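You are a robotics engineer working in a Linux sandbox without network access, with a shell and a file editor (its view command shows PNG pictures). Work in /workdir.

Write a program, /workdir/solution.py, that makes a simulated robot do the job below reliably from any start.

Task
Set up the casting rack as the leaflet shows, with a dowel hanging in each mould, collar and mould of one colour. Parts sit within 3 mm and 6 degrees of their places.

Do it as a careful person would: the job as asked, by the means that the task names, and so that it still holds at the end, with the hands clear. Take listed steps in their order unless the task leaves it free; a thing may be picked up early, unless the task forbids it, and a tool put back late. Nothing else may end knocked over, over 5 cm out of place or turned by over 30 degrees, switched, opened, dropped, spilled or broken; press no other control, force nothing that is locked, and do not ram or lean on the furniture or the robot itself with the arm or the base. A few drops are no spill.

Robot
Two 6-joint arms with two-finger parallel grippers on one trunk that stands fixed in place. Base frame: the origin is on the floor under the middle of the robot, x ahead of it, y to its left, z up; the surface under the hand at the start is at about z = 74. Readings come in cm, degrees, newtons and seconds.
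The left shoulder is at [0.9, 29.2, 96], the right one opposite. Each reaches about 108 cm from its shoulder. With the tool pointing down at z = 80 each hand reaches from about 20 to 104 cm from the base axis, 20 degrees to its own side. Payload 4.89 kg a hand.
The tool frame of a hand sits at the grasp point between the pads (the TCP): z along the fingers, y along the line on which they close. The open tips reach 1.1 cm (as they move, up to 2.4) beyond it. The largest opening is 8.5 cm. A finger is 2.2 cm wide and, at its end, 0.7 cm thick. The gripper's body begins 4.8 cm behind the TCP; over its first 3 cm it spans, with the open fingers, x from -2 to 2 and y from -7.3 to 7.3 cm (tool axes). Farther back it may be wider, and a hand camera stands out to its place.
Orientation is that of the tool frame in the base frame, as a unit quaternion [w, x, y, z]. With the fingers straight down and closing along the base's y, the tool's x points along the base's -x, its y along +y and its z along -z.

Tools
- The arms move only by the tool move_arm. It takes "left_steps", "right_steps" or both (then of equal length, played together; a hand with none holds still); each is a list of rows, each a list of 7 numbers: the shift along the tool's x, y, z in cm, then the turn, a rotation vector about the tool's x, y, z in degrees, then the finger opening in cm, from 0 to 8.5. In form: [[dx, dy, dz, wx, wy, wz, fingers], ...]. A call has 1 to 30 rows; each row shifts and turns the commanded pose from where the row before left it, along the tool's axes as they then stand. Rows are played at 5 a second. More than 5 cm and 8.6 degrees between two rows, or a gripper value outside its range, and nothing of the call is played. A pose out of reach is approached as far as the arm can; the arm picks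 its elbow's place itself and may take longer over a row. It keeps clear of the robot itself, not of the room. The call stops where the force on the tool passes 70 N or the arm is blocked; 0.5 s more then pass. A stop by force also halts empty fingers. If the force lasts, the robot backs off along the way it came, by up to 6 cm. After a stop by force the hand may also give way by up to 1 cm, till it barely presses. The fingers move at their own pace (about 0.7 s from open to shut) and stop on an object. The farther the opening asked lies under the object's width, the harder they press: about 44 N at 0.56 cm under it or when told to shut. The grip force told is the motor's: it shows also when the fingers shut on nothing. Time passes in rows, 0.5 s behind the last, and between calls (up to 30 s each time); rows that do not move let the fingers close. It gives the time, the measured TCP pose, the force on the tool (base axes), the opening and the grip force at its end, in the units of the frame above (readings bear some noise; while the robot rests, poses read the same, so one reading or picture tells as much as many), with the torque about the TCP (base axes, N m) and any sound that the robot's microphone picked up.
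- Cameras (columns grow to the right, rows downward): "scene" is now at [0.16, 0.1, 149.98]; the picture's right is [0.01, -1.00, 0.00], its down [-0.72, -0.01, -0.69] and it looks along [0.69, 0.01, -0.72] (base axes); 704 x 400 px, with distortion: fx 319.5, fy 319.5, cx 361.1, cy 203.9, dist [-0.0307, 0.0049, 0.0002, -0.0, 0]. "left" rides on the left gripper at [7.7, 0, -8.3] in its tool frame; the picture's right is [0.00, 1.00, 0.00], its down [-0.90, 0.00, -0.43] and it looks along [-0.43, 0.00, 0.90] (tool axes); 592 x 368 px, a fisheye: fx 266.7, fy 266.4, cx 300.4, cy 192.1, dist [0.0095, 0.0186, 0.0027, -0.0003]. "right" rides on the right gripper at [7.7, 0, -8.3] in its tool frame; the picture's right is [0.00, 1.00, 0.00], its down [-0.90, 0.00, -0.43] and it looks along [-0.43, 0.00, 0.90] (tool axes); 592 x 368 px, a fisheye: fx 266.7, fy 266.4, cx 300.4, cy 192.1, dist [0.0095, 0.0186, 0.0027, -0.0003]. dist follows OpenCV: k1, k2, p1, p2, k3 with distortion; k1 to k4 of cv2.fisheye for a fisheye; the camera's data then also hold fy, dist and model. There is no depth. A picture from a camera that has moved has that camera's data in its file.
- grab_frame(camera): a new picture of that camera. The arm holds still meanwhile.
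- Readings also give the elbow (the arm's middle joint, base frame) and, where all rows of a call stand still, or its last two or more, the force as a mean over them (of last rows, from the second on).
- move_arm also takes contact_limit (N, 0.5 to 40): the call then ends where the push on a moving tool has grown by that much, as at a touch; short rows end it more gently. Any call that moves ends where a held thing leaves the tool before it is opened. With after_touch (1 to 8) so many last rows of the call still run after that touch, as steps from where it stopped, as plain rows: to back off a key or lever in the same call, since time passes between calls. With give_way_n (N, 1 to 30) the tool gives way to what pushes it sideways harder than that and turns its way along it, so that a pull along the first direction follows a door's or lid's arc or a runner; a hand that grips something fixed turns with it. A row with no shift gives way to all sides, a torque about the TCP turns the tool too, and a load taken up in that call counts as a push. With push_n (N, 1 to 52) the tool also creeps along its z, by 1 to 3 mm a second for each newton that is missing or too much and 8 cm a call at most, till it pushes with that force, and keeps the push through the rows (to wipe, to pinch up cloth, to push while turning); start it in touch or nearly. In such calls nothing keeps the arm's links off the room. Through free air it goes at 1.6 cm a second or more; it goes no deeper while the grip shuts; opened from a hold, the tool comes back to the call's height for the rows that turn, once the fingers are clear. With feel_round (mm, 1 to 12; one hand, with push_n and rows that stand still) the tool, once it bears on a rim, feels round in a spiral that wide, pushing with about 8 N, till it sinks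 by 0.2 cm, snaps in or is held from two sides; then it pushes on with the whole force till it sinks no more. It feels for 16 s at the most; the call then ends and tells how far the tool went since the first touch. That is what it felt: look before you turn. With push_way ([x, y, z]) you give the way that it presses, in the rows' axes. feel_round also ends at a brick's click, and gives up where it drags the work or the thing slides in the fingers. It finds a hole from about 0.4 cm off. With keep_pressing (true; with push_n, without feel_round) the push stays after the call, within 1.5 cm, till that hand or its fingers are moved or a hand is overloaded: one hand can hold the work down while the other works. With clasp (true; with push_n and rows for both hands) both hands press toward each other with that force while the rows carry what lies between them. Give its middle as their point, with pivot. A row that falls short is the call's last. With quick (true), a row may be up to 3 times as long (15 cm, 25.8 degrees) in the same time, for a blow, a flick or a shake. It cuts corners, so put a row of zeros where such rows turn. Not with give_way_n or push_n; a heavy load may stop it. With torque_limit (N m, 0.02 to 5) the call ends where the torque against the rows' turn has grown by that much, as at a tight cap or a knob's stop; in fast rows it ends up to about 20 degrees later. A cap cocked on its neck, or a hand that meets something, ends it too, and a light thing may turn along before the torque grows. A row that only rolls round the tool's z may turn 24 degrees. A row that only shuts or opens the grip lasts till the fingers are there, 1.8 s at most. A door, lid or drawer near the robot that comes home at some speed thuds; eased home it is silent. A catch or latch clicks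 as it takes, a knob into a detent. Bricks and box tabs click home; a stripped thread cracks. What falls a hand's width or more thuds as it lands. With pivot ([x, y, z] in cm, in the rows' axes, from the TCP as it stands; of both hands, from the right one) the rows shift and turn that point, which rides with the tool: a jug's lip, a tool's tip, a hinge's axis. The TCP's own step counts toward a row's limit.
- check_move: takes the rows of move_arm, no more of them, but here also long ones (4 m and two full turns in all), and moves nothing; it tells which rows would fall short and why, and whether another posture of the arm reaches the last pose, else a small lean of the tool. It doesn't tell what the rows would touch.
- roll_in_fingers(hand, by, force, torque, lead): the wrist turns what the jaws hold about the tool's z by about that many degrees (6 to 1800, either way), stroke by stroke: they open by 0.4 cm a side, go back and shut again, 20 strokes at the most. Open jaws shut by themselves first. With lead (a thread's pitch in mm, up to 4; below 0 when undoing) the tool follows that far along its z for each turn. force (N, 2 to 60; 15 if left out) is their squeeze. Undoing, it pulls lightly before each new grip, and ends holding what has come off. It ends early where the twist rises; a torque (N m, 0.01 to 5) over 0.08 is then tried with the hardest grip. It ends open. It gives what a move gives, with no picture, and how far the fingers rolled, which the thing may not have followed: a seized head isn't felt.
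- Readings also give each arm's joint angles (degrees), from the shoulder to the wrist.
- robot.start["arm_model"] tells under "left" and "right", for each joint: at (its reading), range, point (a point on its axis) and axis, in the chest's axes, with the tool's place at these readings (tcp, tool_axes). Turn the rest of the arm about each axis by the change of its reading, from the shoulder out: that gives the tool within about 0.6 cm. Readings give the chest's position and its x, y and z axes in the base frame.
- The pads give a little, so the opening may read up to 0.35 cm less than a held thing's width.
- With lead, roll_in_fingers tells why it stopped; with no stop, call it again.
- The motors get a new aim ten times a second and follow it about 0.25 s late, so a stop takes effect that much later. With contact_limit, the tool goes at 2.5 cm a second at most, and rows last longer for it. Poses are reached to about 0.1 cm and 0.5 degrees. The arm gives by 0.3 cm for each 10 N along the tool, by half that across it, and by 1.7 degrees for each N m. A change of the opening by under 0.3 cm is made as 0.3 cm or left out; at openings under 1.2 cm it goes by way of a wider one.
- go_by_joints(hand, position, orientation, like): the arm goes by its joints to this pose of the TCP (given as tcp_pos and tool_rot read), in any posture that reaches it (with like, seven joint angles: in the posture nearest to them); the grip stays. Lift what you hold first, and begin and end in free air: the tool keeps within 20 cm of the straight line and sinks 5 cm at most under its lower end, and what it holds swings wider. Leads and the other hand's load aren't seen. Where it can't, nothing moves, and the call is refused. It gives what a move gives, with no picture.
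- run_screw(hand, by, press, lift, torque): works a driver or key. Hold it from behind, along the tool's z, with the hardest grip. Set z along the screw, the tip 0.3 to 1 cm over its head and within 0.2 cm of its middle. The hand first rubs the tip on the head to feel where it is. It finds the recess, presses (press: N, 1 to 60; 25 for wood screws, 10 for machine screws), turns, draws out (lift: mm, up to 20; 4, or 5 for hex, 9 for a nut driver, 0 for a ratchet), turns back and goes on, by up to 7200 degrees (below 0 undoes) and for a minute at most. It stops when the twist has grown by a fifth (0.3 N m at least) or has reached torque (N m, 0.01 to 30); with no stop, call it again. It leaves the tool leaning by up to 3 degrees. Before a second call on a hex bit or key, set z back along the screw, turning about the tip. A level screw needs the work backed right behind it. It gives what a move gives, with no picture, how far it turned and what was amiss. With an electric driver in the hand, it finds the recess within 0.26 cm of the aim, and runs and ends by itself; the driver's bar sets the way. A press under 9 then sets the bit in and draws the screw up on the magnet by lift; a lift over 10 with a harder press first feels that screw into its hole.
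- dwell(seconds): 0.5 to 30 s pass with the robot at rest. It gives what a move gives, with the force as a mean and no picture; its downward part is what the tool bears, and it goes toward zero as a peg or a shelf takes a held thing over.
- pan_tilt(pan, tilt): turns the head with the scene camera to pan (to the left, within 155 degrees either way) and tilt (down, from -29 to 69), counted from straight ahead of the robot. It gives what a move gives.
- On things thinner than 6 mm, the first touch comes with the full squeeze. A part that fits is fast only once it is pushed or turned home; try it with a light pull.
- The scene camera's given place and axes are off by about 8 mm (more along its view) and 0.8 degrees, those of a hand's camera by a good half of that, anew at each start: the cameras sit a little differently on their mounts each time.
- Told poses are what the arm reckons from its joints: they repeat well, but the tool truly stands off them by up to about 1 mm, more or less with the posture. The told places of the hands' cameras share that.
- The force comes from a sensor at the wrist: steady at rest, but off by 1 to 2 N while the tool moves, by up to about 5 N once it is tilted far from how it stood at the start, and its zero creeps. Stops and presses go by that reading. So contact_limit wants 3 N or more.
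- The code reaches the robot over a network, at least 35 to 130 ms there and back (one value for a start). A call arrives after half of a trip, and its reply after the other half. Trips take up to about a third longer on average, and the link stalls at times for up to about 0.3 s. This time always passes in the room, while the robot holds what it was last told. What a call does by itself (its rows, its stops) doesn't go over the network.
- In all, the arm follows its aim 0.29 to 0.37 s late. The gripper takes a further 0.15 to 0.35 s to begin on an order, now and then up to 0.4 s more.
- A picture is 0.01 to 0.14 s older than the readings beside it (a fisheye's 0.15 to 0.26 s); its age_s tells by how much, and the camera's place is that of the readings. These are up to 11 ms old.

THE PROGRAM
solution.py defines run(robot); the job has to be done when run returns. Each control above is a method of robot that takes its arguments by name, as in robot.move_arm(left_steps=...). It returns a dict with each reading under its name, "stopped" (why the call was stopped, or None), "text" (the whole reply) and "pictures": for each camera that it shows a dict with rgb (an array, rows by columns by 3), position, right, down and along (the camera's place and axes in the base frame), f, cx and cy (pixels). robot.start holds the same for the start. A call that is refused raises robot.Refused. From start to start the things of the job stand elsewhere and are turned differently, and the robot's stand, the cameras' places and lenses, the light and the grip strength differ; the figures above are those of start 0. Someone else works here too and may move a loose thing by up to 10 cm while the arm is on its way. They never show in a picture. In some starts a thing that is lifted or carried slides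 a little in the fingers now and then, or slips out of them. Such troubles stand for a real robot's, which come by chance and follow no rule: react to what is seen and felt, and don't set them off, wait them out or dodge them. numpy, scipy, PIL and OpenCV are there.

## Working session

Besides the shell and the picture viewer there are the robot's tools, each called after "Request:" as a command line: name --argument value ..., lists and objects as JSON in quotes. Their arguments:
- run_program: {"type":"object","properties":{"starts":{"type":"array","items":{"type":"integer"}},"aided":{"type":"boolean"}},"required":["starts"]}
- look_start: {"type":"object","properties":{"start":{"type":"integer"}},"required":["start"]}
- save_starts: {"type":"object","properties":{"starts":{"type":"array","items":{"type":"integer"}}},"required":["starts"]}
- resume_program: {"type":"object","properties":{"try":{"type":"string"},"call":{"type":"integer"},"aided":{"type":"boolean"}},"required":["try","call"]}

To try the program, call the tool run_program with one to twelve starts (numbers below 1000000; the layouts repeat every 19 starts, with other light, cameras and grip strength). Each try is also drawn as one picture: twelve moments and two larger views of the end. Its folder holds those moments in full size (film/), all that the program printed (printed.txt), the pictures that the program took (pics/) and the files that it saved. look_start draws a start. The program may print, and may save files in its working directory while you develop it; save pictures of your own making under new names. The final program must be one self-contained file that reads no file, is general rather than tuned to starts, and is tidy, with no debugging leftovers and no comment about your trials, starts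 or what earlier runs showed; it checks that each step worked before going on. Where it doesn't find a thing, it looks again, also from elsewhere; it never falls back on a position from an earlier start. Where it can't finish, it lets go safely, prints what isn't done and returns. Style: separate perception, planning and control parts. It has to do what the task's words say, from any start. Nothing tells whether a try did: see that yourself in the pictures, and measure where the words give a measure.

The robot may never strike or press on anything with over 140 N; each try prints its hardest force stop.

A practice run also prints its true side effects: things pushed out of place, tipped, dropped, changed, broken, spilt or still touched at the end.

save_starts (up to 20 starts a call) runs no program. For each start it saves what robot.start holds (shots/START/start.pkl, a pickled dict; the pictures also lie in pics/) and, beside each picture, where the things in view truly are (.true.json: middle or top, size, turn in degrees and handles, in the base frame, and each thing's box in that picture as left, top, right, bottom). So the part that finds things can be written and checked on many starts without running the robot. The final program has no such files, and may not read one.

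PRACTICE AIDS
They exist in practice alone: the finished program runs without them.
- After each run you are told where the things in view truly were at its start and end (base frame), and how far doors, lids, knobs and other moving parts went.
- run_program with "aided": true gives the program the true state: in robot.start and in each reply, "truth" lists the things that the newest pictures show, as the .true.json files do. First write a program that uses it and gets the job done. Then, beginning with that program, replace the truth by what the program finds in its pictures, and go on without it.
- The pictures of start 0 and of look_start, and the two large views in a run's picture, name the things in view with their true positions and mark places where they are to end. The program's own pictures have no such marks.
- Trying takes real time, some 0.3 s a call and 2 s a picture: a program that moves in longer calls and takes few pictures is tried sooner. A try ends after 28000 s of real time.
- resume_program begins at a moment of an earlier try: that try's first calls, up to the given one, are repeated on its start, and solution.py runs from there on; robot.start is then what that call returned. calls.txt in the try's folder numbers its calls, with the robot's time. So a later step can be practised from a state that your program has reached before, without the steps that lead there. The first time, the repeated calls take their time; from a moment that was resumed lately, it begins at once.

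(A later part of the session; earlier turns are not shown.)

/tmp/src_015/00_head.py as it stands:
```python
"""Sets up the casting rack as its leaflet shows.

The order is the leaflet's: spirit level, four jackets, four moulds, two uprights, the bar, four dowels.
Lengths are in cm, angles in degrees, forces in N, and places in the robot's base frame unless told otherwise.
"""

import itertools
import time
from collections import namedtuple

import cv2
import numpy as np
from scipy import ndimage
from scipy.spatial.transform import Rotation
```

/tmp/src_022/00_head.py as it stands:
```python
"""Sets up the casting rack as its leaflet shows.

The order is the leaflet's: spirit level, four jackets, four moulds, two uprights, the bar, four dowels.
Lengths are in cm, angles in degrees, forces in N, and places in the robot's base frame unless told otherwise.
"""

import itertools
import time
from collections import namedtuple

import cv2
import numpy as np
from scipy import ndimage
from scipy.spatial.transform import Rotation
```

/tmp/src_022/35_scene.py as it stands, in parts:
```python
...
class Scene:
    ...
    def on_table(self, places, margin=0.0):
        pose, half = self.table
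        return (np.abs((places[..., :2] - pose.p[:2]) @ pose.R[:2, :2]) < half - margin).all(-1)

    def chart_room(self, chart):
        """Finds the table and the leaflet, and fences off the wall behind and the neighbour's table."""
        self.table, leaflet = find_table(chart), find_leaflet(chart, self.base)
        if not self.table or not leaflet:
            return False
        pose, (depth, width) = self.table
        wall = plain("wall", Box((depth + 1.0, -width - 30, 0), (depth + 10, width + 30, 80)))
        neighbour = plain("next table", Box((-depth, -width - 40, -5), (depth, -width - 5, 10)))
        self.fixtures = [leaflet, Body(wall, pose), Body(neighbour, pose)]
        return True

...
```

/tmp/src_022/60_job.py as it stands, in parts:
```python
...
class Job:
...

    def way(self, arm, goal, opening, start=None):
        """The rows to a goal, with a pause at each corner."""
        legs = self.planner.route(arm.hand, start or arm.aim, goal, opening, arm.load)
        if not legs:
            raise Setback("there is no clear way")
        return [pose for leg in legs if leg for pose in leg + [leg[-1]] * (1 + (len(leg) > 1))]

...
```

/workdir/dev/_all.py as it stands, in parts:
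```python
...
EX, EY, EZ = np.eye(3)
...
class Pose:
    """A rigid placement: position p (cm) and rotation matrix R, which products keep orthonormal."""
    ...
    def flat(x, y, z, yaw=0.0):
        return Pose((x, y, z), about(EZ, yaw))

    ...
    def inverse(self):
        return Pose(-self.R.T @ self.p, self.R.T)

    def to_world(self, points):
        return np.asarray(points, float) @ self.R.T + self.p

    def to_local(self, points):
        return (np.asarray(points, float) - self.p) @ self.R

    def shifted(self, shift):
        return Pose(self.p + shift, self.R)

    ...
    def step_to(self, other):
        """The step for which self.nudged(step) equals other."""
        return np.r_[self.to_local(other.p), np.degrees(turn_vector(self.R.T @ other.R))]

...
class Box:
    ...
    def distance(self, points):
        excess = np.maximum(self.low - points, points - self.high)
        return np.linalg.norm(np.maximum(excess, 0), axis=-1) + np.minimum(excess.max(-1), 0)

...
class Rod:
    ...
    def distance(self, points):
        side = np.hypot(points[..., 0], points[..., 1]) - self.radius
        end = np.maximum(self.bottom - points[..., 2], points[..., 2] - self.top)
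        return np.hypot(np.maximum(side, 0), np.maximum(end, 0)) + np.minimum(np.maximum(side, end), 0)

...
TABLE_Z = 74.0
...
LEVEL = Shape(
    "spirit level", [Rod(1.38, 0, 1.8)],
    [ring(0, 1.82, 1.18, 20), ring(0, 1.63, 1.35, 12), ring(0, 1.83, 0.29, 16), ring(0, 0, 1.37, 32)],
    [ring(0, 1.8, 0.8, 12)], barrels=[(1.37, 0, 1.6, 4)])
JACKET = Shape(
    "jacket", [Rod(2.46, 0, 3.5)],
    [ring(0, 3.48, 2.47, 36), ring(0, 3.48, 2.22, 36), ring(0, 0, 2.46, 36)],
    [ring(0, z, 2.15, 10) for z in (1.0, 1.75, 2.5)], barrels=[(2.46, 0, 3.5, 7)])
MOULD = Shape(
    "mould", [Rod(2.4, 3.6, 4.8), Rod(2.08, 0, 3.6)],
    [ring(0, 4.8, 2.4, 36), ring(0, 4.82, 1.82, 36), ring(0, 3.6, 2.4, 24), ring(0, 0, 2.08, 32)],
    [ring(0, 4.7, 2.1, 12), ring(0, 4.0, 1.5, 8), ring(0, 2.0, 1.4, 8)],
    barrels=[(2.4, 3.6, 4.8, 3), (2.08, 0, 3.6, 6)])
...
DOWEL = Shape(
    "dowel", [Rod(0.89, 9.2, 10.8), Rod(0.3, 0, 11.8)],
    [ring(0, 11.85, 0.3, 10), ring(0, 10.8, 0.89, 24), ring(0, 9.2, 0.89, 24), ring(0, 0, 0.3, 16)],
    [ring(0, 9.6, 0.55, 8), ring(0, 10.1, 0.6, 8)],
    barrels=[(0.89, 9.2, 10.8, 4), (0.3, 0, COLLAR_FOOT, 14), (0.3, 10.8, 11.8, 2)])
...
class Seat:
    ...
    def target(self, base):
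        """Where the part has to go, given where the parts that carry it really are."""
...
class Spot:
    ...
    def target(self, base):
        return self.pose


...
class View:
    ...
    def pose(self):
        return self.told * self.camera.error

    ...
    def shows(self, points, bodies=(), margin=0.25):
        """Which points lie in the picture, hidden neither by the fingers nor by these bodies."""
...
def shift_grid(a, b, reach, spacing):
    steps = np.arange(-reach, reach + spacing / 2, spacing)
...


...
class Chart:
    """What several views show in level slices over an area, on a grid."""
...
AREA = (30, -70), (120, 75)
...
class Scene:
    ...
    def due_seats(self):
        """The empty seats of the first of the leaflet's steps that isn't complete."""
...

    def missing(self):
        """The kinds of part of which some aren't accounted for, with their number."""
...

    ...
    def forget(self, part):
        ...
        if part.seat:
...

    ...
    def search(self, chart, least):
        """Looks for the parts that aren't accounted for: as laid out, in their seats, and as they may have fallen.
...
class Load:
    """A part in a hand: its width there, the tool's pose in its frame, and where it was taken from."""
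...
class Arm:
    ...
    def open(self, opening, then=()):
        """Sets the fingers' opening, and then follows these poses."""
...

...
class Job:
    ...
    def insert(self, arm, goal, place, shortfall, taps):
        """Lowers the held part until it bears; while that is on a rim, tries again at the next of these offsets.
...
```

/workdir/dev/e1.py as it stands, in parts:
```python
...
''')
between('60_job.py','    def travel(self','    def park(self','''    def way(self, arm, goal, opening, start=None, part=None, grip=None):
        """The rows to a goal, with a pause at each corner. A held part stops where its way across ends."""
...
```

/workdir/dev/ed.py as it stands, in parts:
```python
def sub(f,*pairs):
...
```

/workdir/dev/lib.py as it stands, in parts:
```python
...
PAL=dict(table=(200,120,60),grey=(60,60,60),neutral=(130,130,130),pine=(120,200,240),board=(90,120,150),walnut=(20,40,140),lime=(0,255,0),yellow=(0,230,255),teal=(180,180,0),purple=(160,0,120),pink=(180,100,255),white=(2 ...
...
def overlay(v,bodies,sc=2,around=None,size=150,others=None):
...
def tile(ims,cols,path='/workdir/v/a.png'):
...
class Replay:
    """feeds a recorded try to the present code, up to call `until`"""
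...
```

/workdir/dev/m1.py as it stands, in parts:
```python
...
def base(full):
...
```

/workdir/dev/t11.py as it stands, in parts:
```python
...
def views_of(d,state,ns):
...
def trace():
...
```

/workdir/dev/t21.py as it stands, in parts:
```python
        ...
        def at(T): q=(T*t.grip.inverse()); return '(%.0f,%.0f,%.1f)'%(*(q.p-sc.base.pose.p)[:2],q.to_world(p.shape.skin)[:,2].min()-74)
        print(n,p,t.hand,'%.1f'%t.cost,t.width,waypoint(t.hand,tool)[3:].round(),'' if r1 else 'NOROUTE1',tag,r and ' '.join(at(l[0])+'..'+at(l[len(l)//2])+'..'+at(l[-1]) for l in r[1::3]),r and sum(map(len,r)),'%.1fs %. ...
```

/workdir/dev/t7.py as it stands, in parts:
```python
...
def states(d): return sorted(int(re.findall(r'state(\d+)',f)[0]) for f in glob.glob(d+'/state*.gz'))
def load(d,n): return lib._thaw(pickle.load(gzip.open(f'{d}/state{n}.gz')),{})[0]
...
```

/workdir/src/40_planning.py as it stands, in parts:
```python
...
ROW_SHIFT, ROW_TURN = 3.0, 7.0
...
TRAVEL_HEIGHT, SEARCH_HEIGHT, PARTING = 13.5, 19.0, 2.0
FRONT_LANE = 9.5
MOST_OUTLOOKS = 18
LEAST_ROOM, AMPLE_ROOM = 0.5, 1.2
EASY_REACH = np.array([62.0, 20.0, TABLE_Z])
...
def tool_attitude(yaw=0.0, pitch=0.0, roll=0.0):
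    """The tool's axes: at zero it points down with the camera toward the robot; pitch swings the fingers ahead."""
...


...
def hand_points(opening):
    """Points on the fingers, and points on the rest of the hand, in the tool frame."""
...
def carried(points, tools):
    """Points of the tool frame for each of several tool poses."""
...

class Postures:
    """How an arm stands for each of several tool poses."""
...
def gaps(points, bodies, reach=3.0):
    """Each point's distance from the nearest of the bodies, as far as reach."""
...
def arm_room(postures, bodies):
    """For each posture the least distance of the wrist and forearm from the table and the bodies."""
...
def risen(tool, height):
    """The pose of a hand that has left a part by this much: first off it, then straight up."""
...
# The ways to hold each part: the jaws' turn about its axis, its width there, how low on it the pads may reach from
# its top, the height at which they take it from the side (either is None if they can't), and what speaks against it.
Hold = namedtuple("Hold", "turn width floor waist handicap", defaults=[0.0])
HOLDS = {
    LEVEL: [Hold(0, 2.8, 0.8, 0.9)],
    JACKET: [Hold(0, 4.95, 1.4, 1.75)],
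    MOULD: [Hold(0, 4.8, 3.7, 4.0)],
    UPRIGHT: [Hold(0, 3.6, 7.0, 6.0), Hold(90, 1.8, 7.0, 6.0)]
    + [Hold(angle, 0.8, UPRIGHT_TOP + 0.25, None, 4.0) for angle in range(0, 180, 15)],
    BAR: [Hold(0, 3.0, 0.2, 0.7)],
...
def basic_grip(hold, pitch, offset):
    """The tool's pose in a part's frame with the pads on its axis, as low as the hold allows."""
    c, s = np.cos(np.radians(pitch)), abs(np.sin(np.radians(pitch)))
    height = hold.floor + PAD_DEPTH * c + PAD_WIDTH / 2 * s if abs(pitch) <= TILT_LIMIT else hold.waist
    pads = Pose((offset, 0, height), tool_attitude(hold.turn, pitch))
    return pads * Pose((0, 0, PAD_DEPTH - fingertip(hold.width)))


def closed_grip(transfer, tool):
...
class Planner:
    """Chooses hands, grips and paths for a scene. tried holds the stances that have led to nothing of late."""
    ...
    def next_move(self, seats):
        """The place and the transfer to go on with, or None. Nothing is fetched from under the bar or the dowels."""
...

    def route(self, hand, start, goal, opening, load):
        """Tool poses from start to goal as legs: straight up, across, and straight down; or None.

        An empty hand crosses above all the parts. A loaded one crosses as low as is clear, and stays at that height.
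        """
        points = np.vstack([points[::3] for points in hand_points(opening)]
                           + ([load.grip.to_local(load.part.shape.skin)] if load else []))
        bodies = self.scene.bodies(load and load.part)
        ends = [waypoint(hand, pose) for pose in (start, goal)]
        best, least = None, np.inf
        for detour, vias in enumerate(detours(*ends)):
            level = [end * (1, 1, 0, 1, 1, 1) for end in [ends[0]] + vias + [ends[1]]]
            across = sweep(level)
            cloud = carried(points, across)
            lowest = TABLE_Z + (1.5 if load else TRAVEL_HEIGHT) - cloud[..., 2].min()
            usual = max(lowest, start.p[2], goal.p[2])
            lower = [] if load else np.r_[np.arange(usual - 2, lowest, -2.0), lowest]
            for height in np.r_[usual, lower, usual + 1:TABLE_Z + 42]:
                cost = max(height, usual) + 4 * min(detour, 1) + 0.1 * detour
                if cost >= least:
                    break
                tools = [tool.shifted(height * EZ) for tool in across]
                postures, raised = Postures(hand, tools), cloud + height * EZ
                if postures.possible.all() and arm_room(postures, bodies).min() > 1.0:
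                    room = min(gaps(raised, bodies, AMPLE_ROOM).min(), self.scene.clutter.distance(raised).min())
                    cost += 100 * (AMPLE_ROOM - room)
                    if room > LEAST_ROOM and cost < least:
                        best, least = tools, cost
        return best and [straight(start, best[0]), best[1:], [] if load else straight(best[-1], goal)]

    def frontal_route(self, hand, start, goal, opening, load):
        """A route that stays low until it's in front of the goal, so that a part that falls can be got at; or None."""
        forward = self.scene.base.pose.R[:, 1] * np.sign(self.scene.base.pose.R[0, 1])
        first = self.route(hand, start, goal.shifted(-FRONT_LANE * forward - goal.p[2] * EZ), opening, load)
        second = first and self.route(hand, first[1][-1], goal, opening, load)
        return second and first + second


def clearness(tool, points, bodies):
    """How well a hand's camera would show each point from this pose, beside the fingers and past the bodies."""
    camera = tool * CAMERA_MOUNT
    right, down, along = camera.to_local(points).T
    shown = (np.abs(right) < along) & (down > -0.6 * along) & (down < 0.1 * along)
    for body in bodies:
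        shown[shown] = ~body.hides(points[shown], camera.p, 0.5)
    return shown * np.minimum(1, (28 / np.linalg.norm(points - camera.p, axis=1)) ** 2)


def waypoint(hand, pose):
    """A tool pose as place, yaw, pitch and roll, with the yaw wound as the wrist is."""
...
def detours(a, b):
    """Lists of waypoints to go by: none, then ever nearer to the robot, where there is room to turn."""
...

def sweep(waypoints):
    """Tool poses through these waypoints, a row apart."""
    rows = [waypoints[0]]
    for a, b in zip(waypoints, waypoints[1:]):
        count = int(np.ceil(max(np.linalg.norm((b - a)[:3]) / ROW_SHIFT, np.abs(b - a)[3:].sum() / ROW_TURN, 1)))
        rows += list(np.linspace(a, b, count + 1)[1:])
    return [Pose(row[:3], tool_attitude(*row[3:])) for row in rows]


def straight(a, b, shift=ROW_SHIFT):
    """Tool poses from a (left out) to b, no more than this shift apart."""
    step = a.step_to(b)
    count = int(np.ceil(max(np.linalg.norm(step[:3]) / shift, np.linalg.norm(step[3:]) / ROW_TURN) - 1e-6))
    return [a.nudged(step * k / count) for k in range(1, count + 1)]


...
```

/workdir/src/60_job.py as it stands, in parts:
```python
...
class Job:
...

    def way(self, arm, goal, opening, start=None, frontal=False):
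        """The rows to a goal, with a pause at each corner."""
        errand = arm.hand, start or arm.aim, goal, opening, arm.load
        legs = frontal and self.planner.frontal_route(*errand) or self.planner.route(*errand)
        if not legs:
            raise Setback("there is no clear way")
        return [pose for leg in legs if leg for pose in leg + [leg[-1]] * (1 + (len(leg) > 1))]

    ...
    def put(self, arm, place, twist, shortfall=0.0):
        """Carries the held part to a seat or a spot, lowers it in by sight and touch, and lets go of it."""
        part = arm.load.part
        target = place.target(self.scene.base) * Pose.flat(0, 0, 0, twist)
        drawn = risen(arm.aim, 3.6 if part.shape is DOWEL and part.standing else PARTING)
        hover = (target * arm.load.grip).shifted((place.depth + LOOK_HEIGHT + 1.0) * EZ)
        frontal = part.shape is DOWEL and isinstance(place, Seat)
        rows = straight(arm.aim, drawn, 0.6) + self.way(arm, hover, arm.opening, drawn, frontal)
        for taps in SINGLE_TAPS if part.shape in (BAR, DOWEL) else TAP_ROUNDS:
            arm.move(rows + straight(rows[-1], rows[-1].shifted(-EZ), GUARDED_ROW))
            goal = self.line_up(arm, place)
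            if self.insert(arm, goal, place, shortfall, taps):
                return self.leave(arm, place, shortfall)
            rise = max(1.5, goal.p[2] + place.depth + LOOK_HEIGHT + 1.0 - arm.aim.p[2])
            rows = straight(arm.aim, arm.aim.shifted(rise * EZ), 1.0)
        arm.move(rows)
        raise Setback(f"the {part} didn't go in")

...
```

View /workdir/runs/025_start32/film.png

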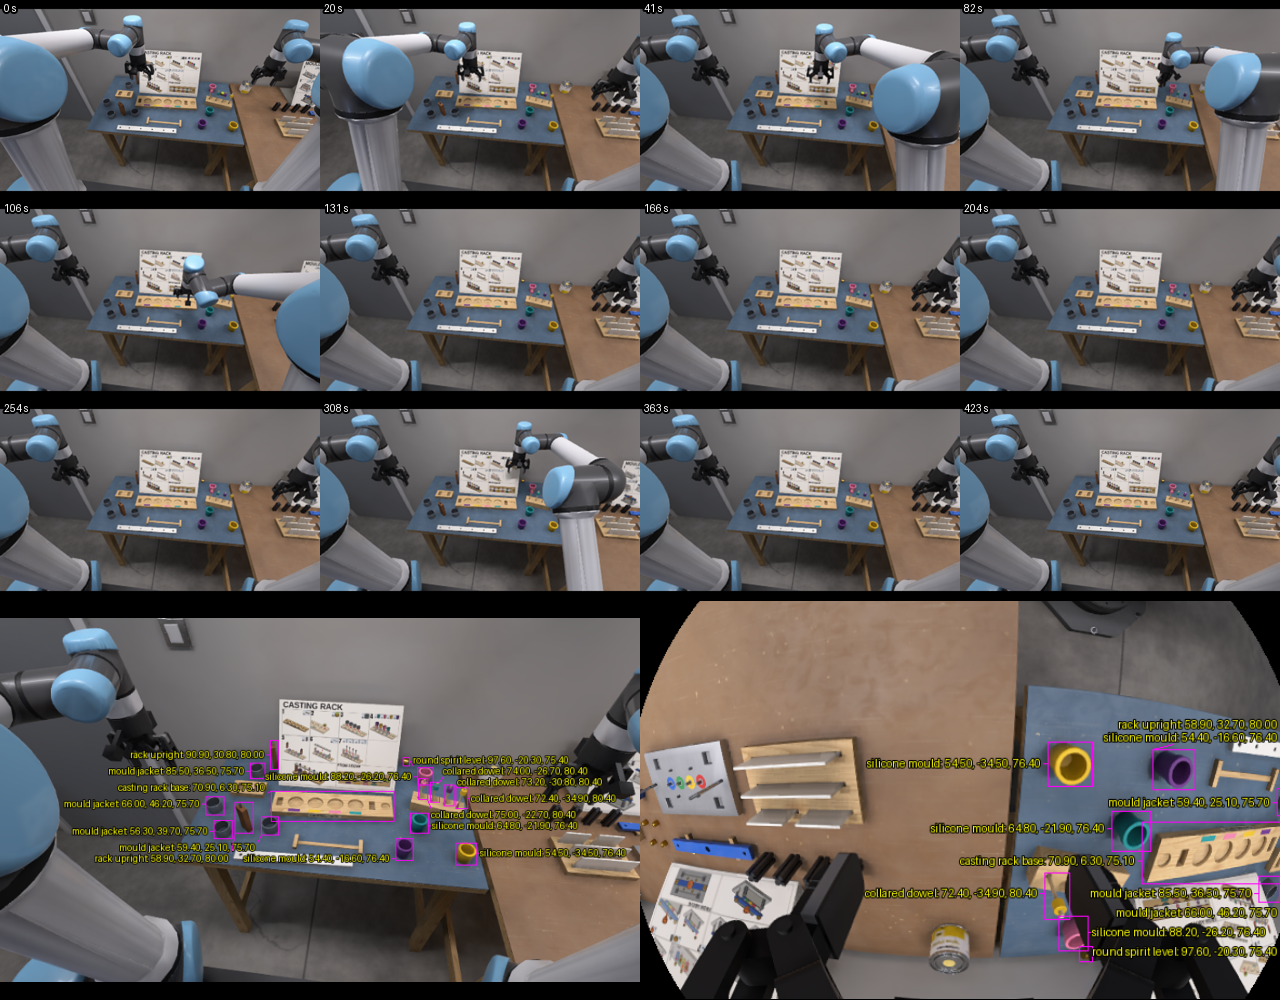

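```bash
cd /workdir; cat dev/ed.py; cp -r src /tmp/src_025; python3 - <<'E'
import sys; sys.path.insert(0,'dev')
import re
p='src/40_planning.py'; s=open(p).read()
a=s.index('    def route(self, hand'); b=s.index('def clearness(')
new='''    def route(self, hand, start, goal, opening, load):
        """Tool poses from start to goal as legs: straight up, across at one height, and straight down; or None.

        An empty hand crosses above all the parts. A loaded one crosses as low as is clear, and stays at that height.
        """
        points, bodies = moving_points(opening, load), self.scene.bodies(load and load.part)
        ends = [waypoint(hand, pose) for pose in (start, goal)]
        best, least = None, np.inf
        for detour, vias in enumerate(detours(*ends)):
            level = [end * (1, 1, 0, 1, 1, 1) for end in [ends[0]] + vias + [ends[1]]]
            across = sweep(level)
            cloud = carried(points, across)
            lowest = TABLE_Z + (CARRY_HEIGHT if load else TRAVEL_HEIGHT) - cloud[..., 2].min()
            usual = max(lowest, start.p[2], goal.p[2])
            lower = [] if load else np.r_[np.arange(usual - 2, lowest, -2.0), lowest]
            for height in np.r_[usual, lower, usual + 1:TABLE_Z + 42]:
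                cost = max(height, usual) + 4 * min(detour, 1) + 0.1 * detour
                if cost >= least:
                    break
                tools = [tool.shifted(height * EZ) for tool in across]
                room = self.room(hand, tools, points, bodies, AMPLE_ROOM).min()
                cost += 100 * (AMPLE_ROOM - room)
                if room > LEAST_ROOM and cost < least:
                    best, least = tools, cost
        return best and [straight(start, best[0]), best[1:], [] if load else straight(best[-1], goal)]

    def room(self, hand, tools, points, bodies, reach):
        """How much room these points of the tool have at each pose, as far as reach; none where the arm can't go."""
        postures, cloud = Postures(hand, tools), carried(points, tools)
        room = np.minimum(gaps(cloud, bodies, reach), self.scene.clutter.distance(cloud)).min(1)
        return np.where(postures.possible & (arm_room(postures, bodies) > 1.0), room, 0.0)

    def lowest_clear(self, hand, tools, points, bodies, margins):
        """For each pose the least height of the TCP that leaves it its margin, and the gap under the load then."""
        floors = np.array([TABLE_Z + tool.p[2] - tool.to_world(points)[:, 2].min() for tool in tools])
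        lifts = np.full(len(tools), np.inf)
        for lift in np.arange(CARRY_HEIGHT, HIGHEST_CARRY):
            tight = np.flatnonzero(np.isinf(lifts))
            if len(tight):
                raised = [Pose((*tools[k].p[:2], floors[k] + lift), tools[k].R) for k in tight]
                lifts[tight[self.room(hand, raised, points, bodies, 2 * WIDE_BERTH) > margins[tight]]] = lift
        return floors + lifts, lifts

    def low_route(self, hand, start, goal, opening, load):
        """A route for a held part that hugs the table, so that a part that slips doesn't fall far; or None.

        It goes round things rather than over them, and shuns the table's edges and the gap behind the rack.
        """
        scene = self.scene
        points, bodies = moving_points(opening, load), scene.bodies(load.part)
        ends = np.array([waypoint(hand, pose) for pose in (start, goal)])

        def distances(places):
            return np.linalg.norm(places[:, None, :2] - ends[:, :2], axis=2) + 1e-6

        def heights(tools, berth):
            margins = np.minimum(berth, LEAST_ROOM + 0.3 * distances(np.array([tool.p for tool in tools])).min(1))
            return self.lowest_clear(hand, tools, points, bodies, margins)

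        cells = shift_grid(EX, EY, 60, CARRY_CELL) + scene.table[0].p
        cells = cells[scene.on_table(cells)]
        shares = distances(cells)[:, :1] / distances(cells).sum(1, keepdims=True)
        stops = np.vstack([ends, np.c_[cells, ends[0, 3:] + shares * (ends[1] - ends[0])[3:]]])
        lifts = heights([pose_at(stop) for stop in stops], WIDE_BERTH)[1]
        awkward = ~scene.on_table(stops, 7.0) | scene.behind_rack(stops[:, :3])
        walk = cheapest_walk(stops[:, :2], 1 + 0.5 * lifts + 3 * awkward, 1.5 * CARRY_CELL)
        if not walk:
            return None
        across = sweep(smoothed(stops[walk]), CARRY_ROW)
        needed = heights(across, AMPLE_ROOM)[0]
        needed[[0, -1]] = np.maximum(needed[[0, -1]], ends[:, 2])
        apart = np.abs(np.subtract.outer(*[np.arange(len(across))] * 2))
        profile = (needed - CLIMB * (apart - (needed != needed[0])).clip(0)).max(1)
        if not np.isfinite(profile).all():
            return None
        tools = [Pose((*tool.p[:2], height), tool.R) for tool, height in zip(across, profile)]
        if self.room(hand, tools, points, bodies, AMPLE_ROOM).min() < LEAST_ROOM:
            return None
        return [straight(start, tools[0], CARRY_ROW), tools[1:],
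                straight(tools[-1], tools[-1].shifted((needed[-1] - profile[-1]) * EZ), CARRY_ROW)]


def moving_points(opening, load):
    """Points on a hand and on what it holds, in the tool frame."""
    held = [load.grip.to_local(load.part.shape.skin)] if load else []
    return np.vstack([points[::3] for points in hand_points(opening)] + held)


def cheapest_walk(places, tolls, stride):
    """The indices of the places on the cheapest way from the first to the second, or None."""
    lengths = np.linalg.norm(places[:, None] - places, axis=2) + 1e-3
    costs = np.where(lengths < stride, lengths * (tolls[:, None] + tolls), np.inf)
    totals, onward = dijkstra(costs, indices=1, return_predecessors=True)
    walk = [0]
    while np.isfinite(totals[0]) and walk[-1] != 1:
        walk.append(onward[walk[-1]])
    return walk if len(walk) > 1 else None


def smoothed(waypoints):
    """The waypoints with their corners rounded off."""
    return np.vstack([waypoints[0], (waypoints[:-2] + 2 * waypoints[1:-1] + waypoints[2:]) / 4, waypoints[-1]])


'''
s=s[:a]+new+s[b:]
a=s.index('def sweep('); b=s.index('def straight(')
s=s[:a]+'''def pose_at(waypoint):
    return Pose(waypoint[:3], tool_attitude(*waypoint[3:]))


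def sweep(waypoints, shift=ROW_SHIFT):
    """Tool poses through these waypoints, a row apart."""
    rows = [waypoints[0]]
    for a, b in zip(waypoints, waypoints[1:]):
        count = int(np.ceil(max(np.linalg.norm((b - a)[:3]) / shift, np.abs(b - a)[3:].sum() / ROW_TURN, 1)))
        rows += list(np.linspace(a, b, count + 1)[1:])
    return [pose_at(row) for row in rows]


'''+s[b:]
s=s.replace("FRONT_LANE = 9.5\n","CARRY_HEIGHT, HIGHEST_CARRY, CARRY_CELL, CARRY_ROW, CLIMB = 1.0, 22.0, 3.0, 2.2, 3.0\n")
s=s.replace("LEAST_ROOM, AMPLE_ROOM = 0.5, 1.2","LEAST_ROOM, AMPLE_ROOM, WIDE_BERTH = 0.5, 1.2, 2.2")
open(p,'w').write(s)
p='src/00_head.py'; s=open(p).read()
s=s.replace("from scipy import ndimage\n","from scipy import ndimage\nfrom scipy.sparse.csgraph import dijkstra\n"); open(p,'w').write(s)
p='src/35_scene.py'; s=open(p).read()
s=s.replace('''    def chart_room(self''','''    def behind_rack(self, places):
        along, across, _ = self.base.pose.to_local(places).T
        return (np.abs(along) < 22) & (across * self.base.pose.R[0, 1] > 1.0)

    def chart_room(self'''); open(p,'w').write(s)
E
cat dev/lib.py
```

```text
def sub(f,*pairs):
    f='/workdir/src/'+f; s=open(f).read()
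    for a,b in zip(pairs[::2],pairs[1::2]):
        assert a in s,(f,a)
        s=s.replace(a,b)
    open(f,'w').write(s)
def between(f,a,b,new):
    f='/workdir/src/'+f; s=open(f).read(); i=s.index(a); j=s.index(b,i) if b else len(s)
    open(f,'w').write(s[:i]+new+s[j:])
import glob,pickle,time,sys,os
_src=''.join(open(f).read()+'\n\n' for f in sorted(glob.glob(os.environ.get('SRC','/workdir/src')+'/*.py')))
_src+=open('/workdir/dev/hook.py').read().replace("_json.loads('''@OPT@''')",'{}')+'\ndef checkpoint(job): pass\n'
open('/workdir/dev/_all.py','w').write(_src)
import time as _t; _t.sleep=lambda s:None
exec(compile(_src,'/workdir/dev/_all.py','exec'))
PAL=dict(table=(200,120,60),grey=(60,60,60),neutral=(130,130,130),pine=(120,200,240),board=(90,120,150),walnut=(20,40,140),lime=(0,255,0),yellow=(0,230,255),teal=(180,180,0),purple=(160,0,120),pink=(180,100,255),white=(255,255,255),unseen=(0,0,0))
def labimg(v): return np.array([PAL[m] for m in MATERIALS],np.uint8)[v.labels][::-1,::-1]
def overlay(v,bodies,sc=2,around=None,size=150,others=None):
    im=cv2.resize(np.clip(v.image[...,::-1],0,255).astype(np.uint8),None,fx=sc,fy=sc,interpolation=cv2.INTER_CUBIC)
    for b in bodies:
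        p,u,n=v.outline(b,[o for o in (bodies if others is None else others) if o is not b])
        if not len(u): continue
        off,w=v.nearest_edges(u,n,2,b.materials)
        for a,o,ww in zip(u,off,w): cv2.circle(im,tuple(np.round((a+.5)*sc-.5).astype(int).tolist()),1,(0,255,0) if ww>.3 and abs(o)<1 else (0,0,255),-1)
    if around is not None:
        x,y=(v.project(np.array(around,float))*sc).astype(int); h=int(size*sc/2)
        x=np.clip(x,0,im.shape[1]); y=np.clip(y,0,im.shape[0])
        im=cv2.copyMakeBorder(im,h,h,h,h,0)[y:y+2*h,x:x+2*h]
    return np.ascontiguousarray(im[::-1,::-1])
def tile(ims,cols,path='/workdir/v/a.png'):
    h=max(i.shape[0] for i in ims); w=max(i.shape[1] for i in ims)
    ims=[cv2.copyMakeBorder(np.ascontiguousarray(i),0,h-i.shape[0],0,w-i.shape[1],0) for i in ims]
    while len(ims)%cols: ims.append(ims[0]*0)
    cv2.imwrite(path,np.vstack([np.hstack(ims[i:i+cols]) for i in range(0,len(ims),cols)]))
def log(*a): print(f"[{getattr(sys.modules['lib'],'NCALL',0)}]",*a)
def ev(body, view, others):
    if not body: return None
    e = evidence(body, [view], others); return f"e{e.edges:.2f} p{e.paint:.2f} n{e.count}"
class End(BaseException): pass
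class Replay:
    """feeds a recorded try to the present code, up to call `until`"""
    class Refused(Exception): pass
    def __init__(s,d,until=10**9):
        s.d=d; s.start,s.calls=pickle.load(open(d+'/calls.pkl','rb')); s.n=0; s.until=until; _OPT.clear(); _OPT.update(s.start.get('opt',{})); exec(_OPT.get('exec',''),globals())
    def picture(s,n):
        r=s.calls[n-1][2]; c=list(r['pictures'])[0]
        if os.path.exists(f'{s.d}/c{n}.png'): return c,dict(r['pictures'][c],rgb=cv2.imread(f'{s.d}/c{n}.png')[...,::-1].copy())
        fs=sorted([f for f in glob.glob(s.d+'/pics/*.png') if '/000_' not in f],key=lambda f:int(os.path.basename(f).split('_')[0]))
        k=sum(x[0]=='grab_frame' for x in s.calls[:n-1])
        return c,dict(r['pictures'][c],rgb=cv2.imread(fs[k])[...,::-1].copy())
    def _next(s,name):
        if s.n>=min(s.until,len(s.calls)): raise End()
        nm,kw,r=s.calls[s.n]
        if nm!=name: print('replay diverged at',s.n+1,name,nm); raise End()
        s.n+=1; sys.modules['lib'].NCALL=s.n
        if nm=='grab_frame': c,p=s.picture(s.n); r=dict(r,pictures={c:p})
        return r
    def move_arm(s,**kw): return s._next('move_arm')
    def grab_frame(s,**kw): return s._next('grab_frame')
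```

```bash
cd /workdir; python3 - <<'E'
import sys; sys.path.insert(0,'dev')
from ed import *
sub('40_planning.py',"(apart - (needed != needed[0])).clip(0)","(apart - 1).clip(0)",
"across = sweep(smoothed(stops[walk]), CARRY_ROW)","across = sweep(smoothed(stops[walk] * (1, 1, 0, 1, 1, 1)), CARRY_ROW)")
sub('60_job.py',"def way(self, arm, goal, opening, start=None, frontal=False):","def way(self, arm, goal, opening, start=None):",
"legs = frontal and self.planner.frontal_route(*errand) or","legs = arm.load and self.planner.low_route(*errand) or",
"        frontal = part.shape is DOWEL and isinstance(place, Seat)\n","",
"drawn, frontal)","drawn)")
E
cat > dev/t22.py <<'E'
# plans each recorded state's next move, and draws the carry route: RUN...
from t7 import *
ims=[]
for d in sys.argv[1:]:
    print('==',d)
    for n in states(d):
        sc=load(d,n); pl=Planner(sc); t0=time.time(); seats=sc.due_seats()
        if os.environ.get('ONLY') and os.environ['ONLY'] not in seats[0].shape.name: continue
        m=pl.next_move(seats)
        if not m: print(n,'NONE',seats[0]); continue
        place,t=m; p=t.part; tool=p.pose*t.grip; t1=time.time()
        ld=Load(p,t.width,t.grip); target=place.target(sc.base)*Pose.flat(0,0,0,t.twist)
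        e=(t.hand,risen(tool,3.6 if p.shape is DOWEL and p.standing else PARTING),(target*t.grip).shifted((place.depth+3)*EZ),t.width,ld)
        r=pl.low_route(*e); tag='low' if r else 'FLAT'; r=r or pl.route(*e)
        rows=[x for l in r for x in l]
        hs=[(T*t.grip.inverse()).to_world(p.shape.skin)[:,2].min()-74 for T in rows]
        steps=np.array([a.step_to(b) for a,b in zip([e[1]]+rows,rows)])
        print(n,p,t.hand,tag,len(rows),' '.join('%.0f'%h for h in hs),'max %.1f %.1f'%(np.linalg.norm(steps[:,:3],axis=1).max(),np.linalg.norm(steps[:,3:],axis=1).max()),'%.1fs %.1fs'%(t1-t0,time.time()-t1),flush=True)
        if os.environ.get('V'):
            K=4; im=np.full((70*K,110*K,3),255,np.uint8); c=sc.table[0].p
            def px(q): return (int((c[1]-q[1]+55)*K),int((c[0]-q[0]+35)*K))
            g=shift_grid(EX,EY,60,.5)+c
            for q in g[sc.on_table(g)]: cv2.circle(im,px(q),1,(230,200,180),-1)
            for q in g[sc.clutter.distance(g+0.5*EZ)<0.1]: cv2.circle(im,px(q),1,(100,150,200),-1)
            for b in [sc.base]+sc.parts+sc.fixtures[:1]:
                cv2.fillConvexPoly(im,cv2.convexHull(np.array([px(q) for q in b.skin])),PAL.get(b.colour,(200,200,200)))
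            for T,h in zip(rows,hs): cv2.circle(im,px((T*t.grip.inverse()).to_world(p.shape.middle)),2,(0,int(max(0,200-h*25)),int(min(255,h*30))),-1)
            cv2.putText(im,f'{n} {p}',(3,14),0,.5,(0,0,0)); ims.append(im)
if ims: tile(ims[:16],4)
E
rm -f v/a.png; V=1 python3 dev/t22.py runs/020_start31; python3 dev/t22.py runs/025_start32 | head -3
```

```text
== runs/020_start31
26 spirit level left low 14 4 4 4 4 4 4 4 4 4 4 4 4 5 5 max 2.7 0.0 0.0s 0.6s
37 jacket left low 26 3 4 5 5 5 5 4 4 4 4 4 4 4 4 4 4 4 4 4 4 4 4 4 4 5 5 max 2.2 1.4 0.2s 0.8s
51 jacket left low 22 2 1 1 1 1 1 1 1 4 4 4 4 4 4 4 4 4 4 4 4 5 5 max 3.5 1.5 0.2s 0.8s
63 jacket left low 25 2 1 1 1 1 4 5 6 6 6 6 6 6 6 6 4 4 4 4 4 4 4 4 5 5 max 3.7 1.6 0.2s 0.8s
74 jacket left low 12 2 1 4 4 4 4 4 4 4 4 5 5 max 3.3 0.0 0.1s 0.9s
84 purple mould right low 34 2 1 1 1 1 1 1 1 1 3 4 4 4 4 4 4 4 4 4 4 4 4 4 4 4 6 6 6 6 6 6 6 8 8 max 2.5 1.6 0.0s 1.0s
95 yellow mould right low 27 2 1 1 1 1 1 1 3 4 4 4 4 4 4 4 4 4 4 4 4 6 6 6 6 6 8 8 max 2.5 1.3 0.0s 1.0s
105 pink mould right low 30 2 1 1 3 3 5 7 7 7 8 8 8 6 6 6 6 6 5 5 5 6 6 6 6 6 6 6 6 8 8 max 2.9 1.5 0.1s 1.0s
117 teal mould right low 13 2 5 5 5 5 5 5 6 6 6 6 8 8 max 3.3 2.6 0.0s 1.0s
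127 upright left low 21 2 1 1 1 1 1 1 4 5 8 8 8 8 8 8 8 8 8 8 7 5 max 3.5 2.7 0.1s 1.1s
139 upright left low 12 2 1 1 1 1 1 1 4 4 4 5 5 max 3.4 0.6 0.1s 1.0s
150 bar left low 8 4 6 9 12 14 14 16 16 max 3.5 1.6 0.0s 2.5s
160 purple dowel right low 39 6 6 6 6 5 2 1 1 1 1 1 1 1 1 1 1 1 1 1 1 1 1 1 1 1 1 1 1 1 1 1 1 4 7 10 13 14 15 15 max 3.7 1.6 0.1s 0.9s
173 yellow dowel right low 35 6 6 6 6 6 3 1 1 1 1 1 1 1 1 1 1 1 1 1 1 1 1 1 1 1 1 1 1 4 7 10 13 14 15 15 max 3.7 1.9 0.0s 0.9s
186 pink dowel right low 31 6 6 6 6 6 3 1 1 1 1 1 1 1 1 1 1 1 1 1 1 1 1 1 1 2 5 8 11 14 15 15 max 3.4 0.7 0.1s 0.9s
197 teal dowel right low 23 6 6 6 6 3 1 1 1 1 1 1 1 1 1 1 1 4 7 10 13 14 15 15 max 3.5 1.1 0.0s 0.9s
== runs/025_start32
26 spirit level right low 15 2 3 6 6 6 5 5 5 5 5 4 4 4 5 5 max 3.4 1.2 0.0s 0.7s
77 NONE spirit level
```

View /workdir/v/a.png

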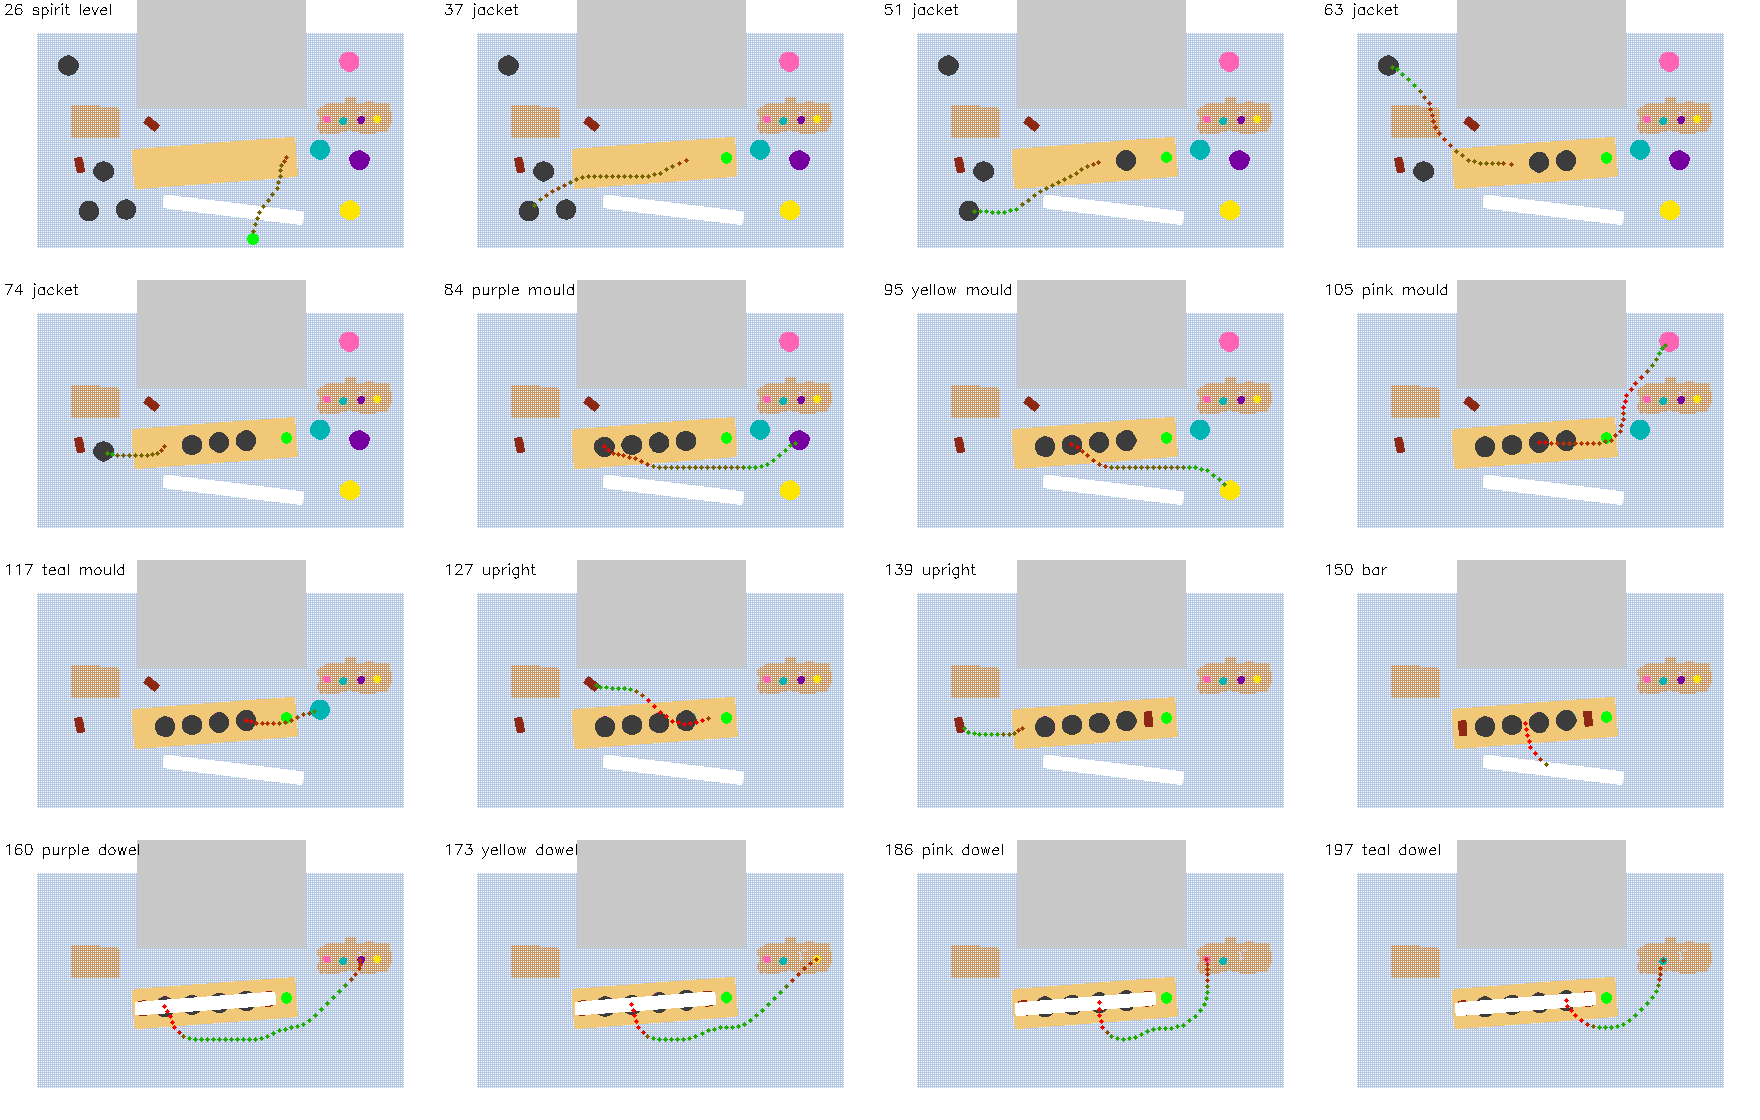

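```bash
cd /workdir; python3 - <<'E'
import sys; sys.path.insert(0,'dev')
from ed import *
sub('40_planning.py',
"""        awkward = ~scene.on_table(stops, 7.0) | scene.behind_rack(stops[:, :3])
        walk = cheapest_walk(stops[:, :2], 1 + 0.5 * lifts + 3 * awkward, 1.5 * CARRY_CELL)
""","""        awkward = ~scene.on_table(stops, 2 + load.part.shape.radius) | scene.behind_rack(stops[:, :3])
        walk = cheapest_walk(stops[:, :2], 0.6 * lifts + 2 * (lifts > CARRY_HEIGHT) + 3 * awkward, 1.5 * CARRY_CELL)
""",
"""# its top, the height at which they take it from the side (either is None if they can't), and what speaks against it.
Hold = namedtuple("Hold", "turn width floor waist handicap", defaults=[0.0])
HOLDS = {
    LEVEL: [Hold(0, 2.8, 0.8, 0.9)],
    JACKET: [Hold(0, 4.95, 1.4, 1.75)],
    MOULD: [Hold(0, 4.8, 3.7, 4.0)],
""","""# its top, the height at which they take it from the side (either is None if they can't), and what speaks against it.
# With a roll, the jaws take a lying part by its two ends.
Hold = namedtuple("Hold", "turn width floor waist handicap roll", defaults=[0.0, 0])
HOLDS = {
    LEVEL: [Hold(0, 2.8, 0.8, 0.9)] + [Hold(90, 1.8, 0.0, None, 1.0, roll) for roll in (-90, 90)],
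    JACKET: [Hold(0, 4.95, 1.4, 1.75)] + [Hold(90, 3.5, 0.0, None, 1.0, roll) for roll in (-90, 90)],
    MOULD: [Hold(0, 4.8, 3.7, 4.0)] + [Hold(90, 4.8, 0.0, None, 1.0, roll) for roll in (-90, 90)],
""",
"""    pads = Pose((offset, 0, height), tool_attitude(hold.turn, pitch))
""","""    pads = Pose((offset, 0, height), tool_attitude(hold.turn, pitch))
    if hold.roll:
        pads = Pose((0, 0, hold.width / 2), tool_attitude(hold.turn + pitch, 0, hold.roll)) * Pose((0, 0, -0.4))
""",
"CARRY_HEIGHT, HIGHEST_CARRY, CARRY_CELL, CARRY_ROW, CLIMB = 1.0, 22.0, 3.0, 2.2, 3.0","CARRY_HEIGHT, HIGHEST_CARRY, CARRY_CELL, CARRY_ROW, CLIMB = 1.0, 22.0, 2.5, 1.8, 3.0",
"0.5, 1.2, 2.2","0.5, 1.2, 1.8")
E
cat dev/t11.py; bash dev/q.sh runs/025_start32 | tail -40
```

```text
# search offline: RUN state-run state-n shape colour pics...
from t7 import *
def views_of(d,state,ns):
    st=lib._thaw(pickle.load(gzip.open(state)),{}); cams=dict(zip(HANDS,[s[0] for s in st[1:]])); R=Replay(d); vs=[]
    for n in ns:
        c,p=R.picture(n); v=View(p,cams[c],R.calls[n-2][2][c+'_grip_width']); v.n=n; vs.append(v)
    return st[0],vs
def trace():
  for nm in ('guesses','dowel_guesses','seat_guesses'):
    def g(self,chart,*a,g0=getattr(lib.Scene,nm),nm=nm):
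        r=g0(self,chart,*a)
        for s,b in r:
            o=self.bodies(); e=evidence(b,best_views(b,getattr(chart,'views',chart),o,4),o)
            if s or os.environ.get('ALL'): print('  ',nm,b,b.middle.round(1),round(b.pose.tilt),np.round(e,2),round(s,2),self.borne(b))
        return r
    setattr(lib.Scene,nm,g)
if __name__=='__main__':
    d,state,name=sys.argv[1:4]; ns=[int(x) for x in sys.argv[4:]]
    sc,vs=views_of(d,state,ns); trace()
    sc.forget([p for p in sc.parts if str(p)==name and not p.seat][0]); t=time.time()
    sc.search(Chart(vs,*AREA),1.0); p=sc.parts[-1]; print(p,p.middle.round(2),p.pose.tilt,sc.missing(),time.time()-t)
    tile([overlay(v,[p],sc=1,others=sc.bodies()) for v in vs],3)
== runs/025_start32
[26] survey [70.87 6.32 74] -87.42 ['purple', 'yellow', 'pink', 'teal'] []
[26] spirit level right 0.1 2.8 [85 -34 77 30 -0 0] seen28 [-0.04 0.07 0.] e0.69 p0.96 n71 STOP32 right stopped in row 19 (right hand): the held thing left the tool; t
Looking again: the spirit level slipped out of the fingers.
[38] find [('bar', array([48.5, 15.6, 74.7]), 1)] ['spirit level']
[45] find [('bar', array([48.5, 15.6, 74.7]), 1)] ['spirit level']
[52] find [('bar', array([48.5, 15.6, 74.7]), 1)] ['spirit level']
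[61] find [('bar', array([48.5, 15.6, 74.7]), 1)] ['spirit level']
[69] find [('bar', array([48.5, 15.6, 74.7]), 1)] ['spirit level']
[77] find [('bar', array([48.5, 15.6, 74.7]), 1)] ['spirit level']
Looking again: no way was found to bring the spirit level to its place.
[84] find [('bar', array([48.5, 15.6, 74.7]), 1)] ['spirit level']
[91] find [('bar', array([48.5, 15.6, 74.7]), 1)] ['spirit level']
[98] find [('bar', array([48.5, 15.6, 74.7]), 1)] ['spirit level']
[107] find [('bar', array([48.5, 15.6, 74.7]), 1)] ['spirit level']
[115] find [('bar', array([48.5, 15.6, 74.7]), 1)] ['spirit level']
[123] find [('bar', array([48.5, 15.6, 74.7]), 1)] ['spirit level']
Stopped: no way was found to bring the spirit level to its place.

Not done: spirit level, jacket, jacket, jacket, jacket, purple mould, yellow mould, pink mould, teal mould, upright, upright, bar, purple dowel, yello

real time 454 cpu 53 calls 124
```

```bash
cd /workdir; cat > dev/t23.py <<'E'
from t11 import *
d='runs/025_start32'; R=Replay(d); ns=[i+1 for i,c in enumerate(R.calls) if c[0]=='grab_frame' and 32<i<77]
sc,vs=views_of(d,d+'/state26.gz',ns); lv=[p for p in sc.parts if p.shape is LEVEL][0]; sc.forget(lv)
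P=np.array([97.6,-20.3,75.4]); print(sc.table[0].p,sc.table[0].yaw,sc.table[1],sc.table[0].to_local(P))
see=[v for v in vs if v.shows(P[None],sc.bodies())[0]]
print([(v.n,round(np.linalg.norm(v.pose.p-P))) for v in see])
trace(); os.environ['ALL']='1'
sc.search(Chart(vs,*AREA),0.95); print(sc.missing())
tile([overlay(v,[],sc=4,around=P,size=70) for v in see],5)
E
rm -f v/a.png; python3 dev/t23.py
```

```text
[71.75  6.   74.  ] 0.0 [26.75 46.  ] [ 25.85 -26.3    1.4 ]
[(34, 47), (38, 42), (40, 54), (42, 35), (48, 34), (50, 44), (52, 65), (58, 27), (64, 52), (72, 63), (74, 29)]
   seat_guesses spirit level [ 71.7 -11.7  76.6] 6 [5.20e-01 1.00e-02 2.11e+02] 0.0 True
   seat_guesses spirit level [ 71.5 -11.7  76.8] 8 [6.10e-01 1.00e-02 2.24e+02] 0.0 True
   seat_guesses spirit level [ 71.5 -11.7  76.9] 7 [6.20e-01 1.00e-02 2.23e+02] 0.0 True
[(<lib.Shape object at 0x7feb9aa49bd0>, 'lime', 1)]
```

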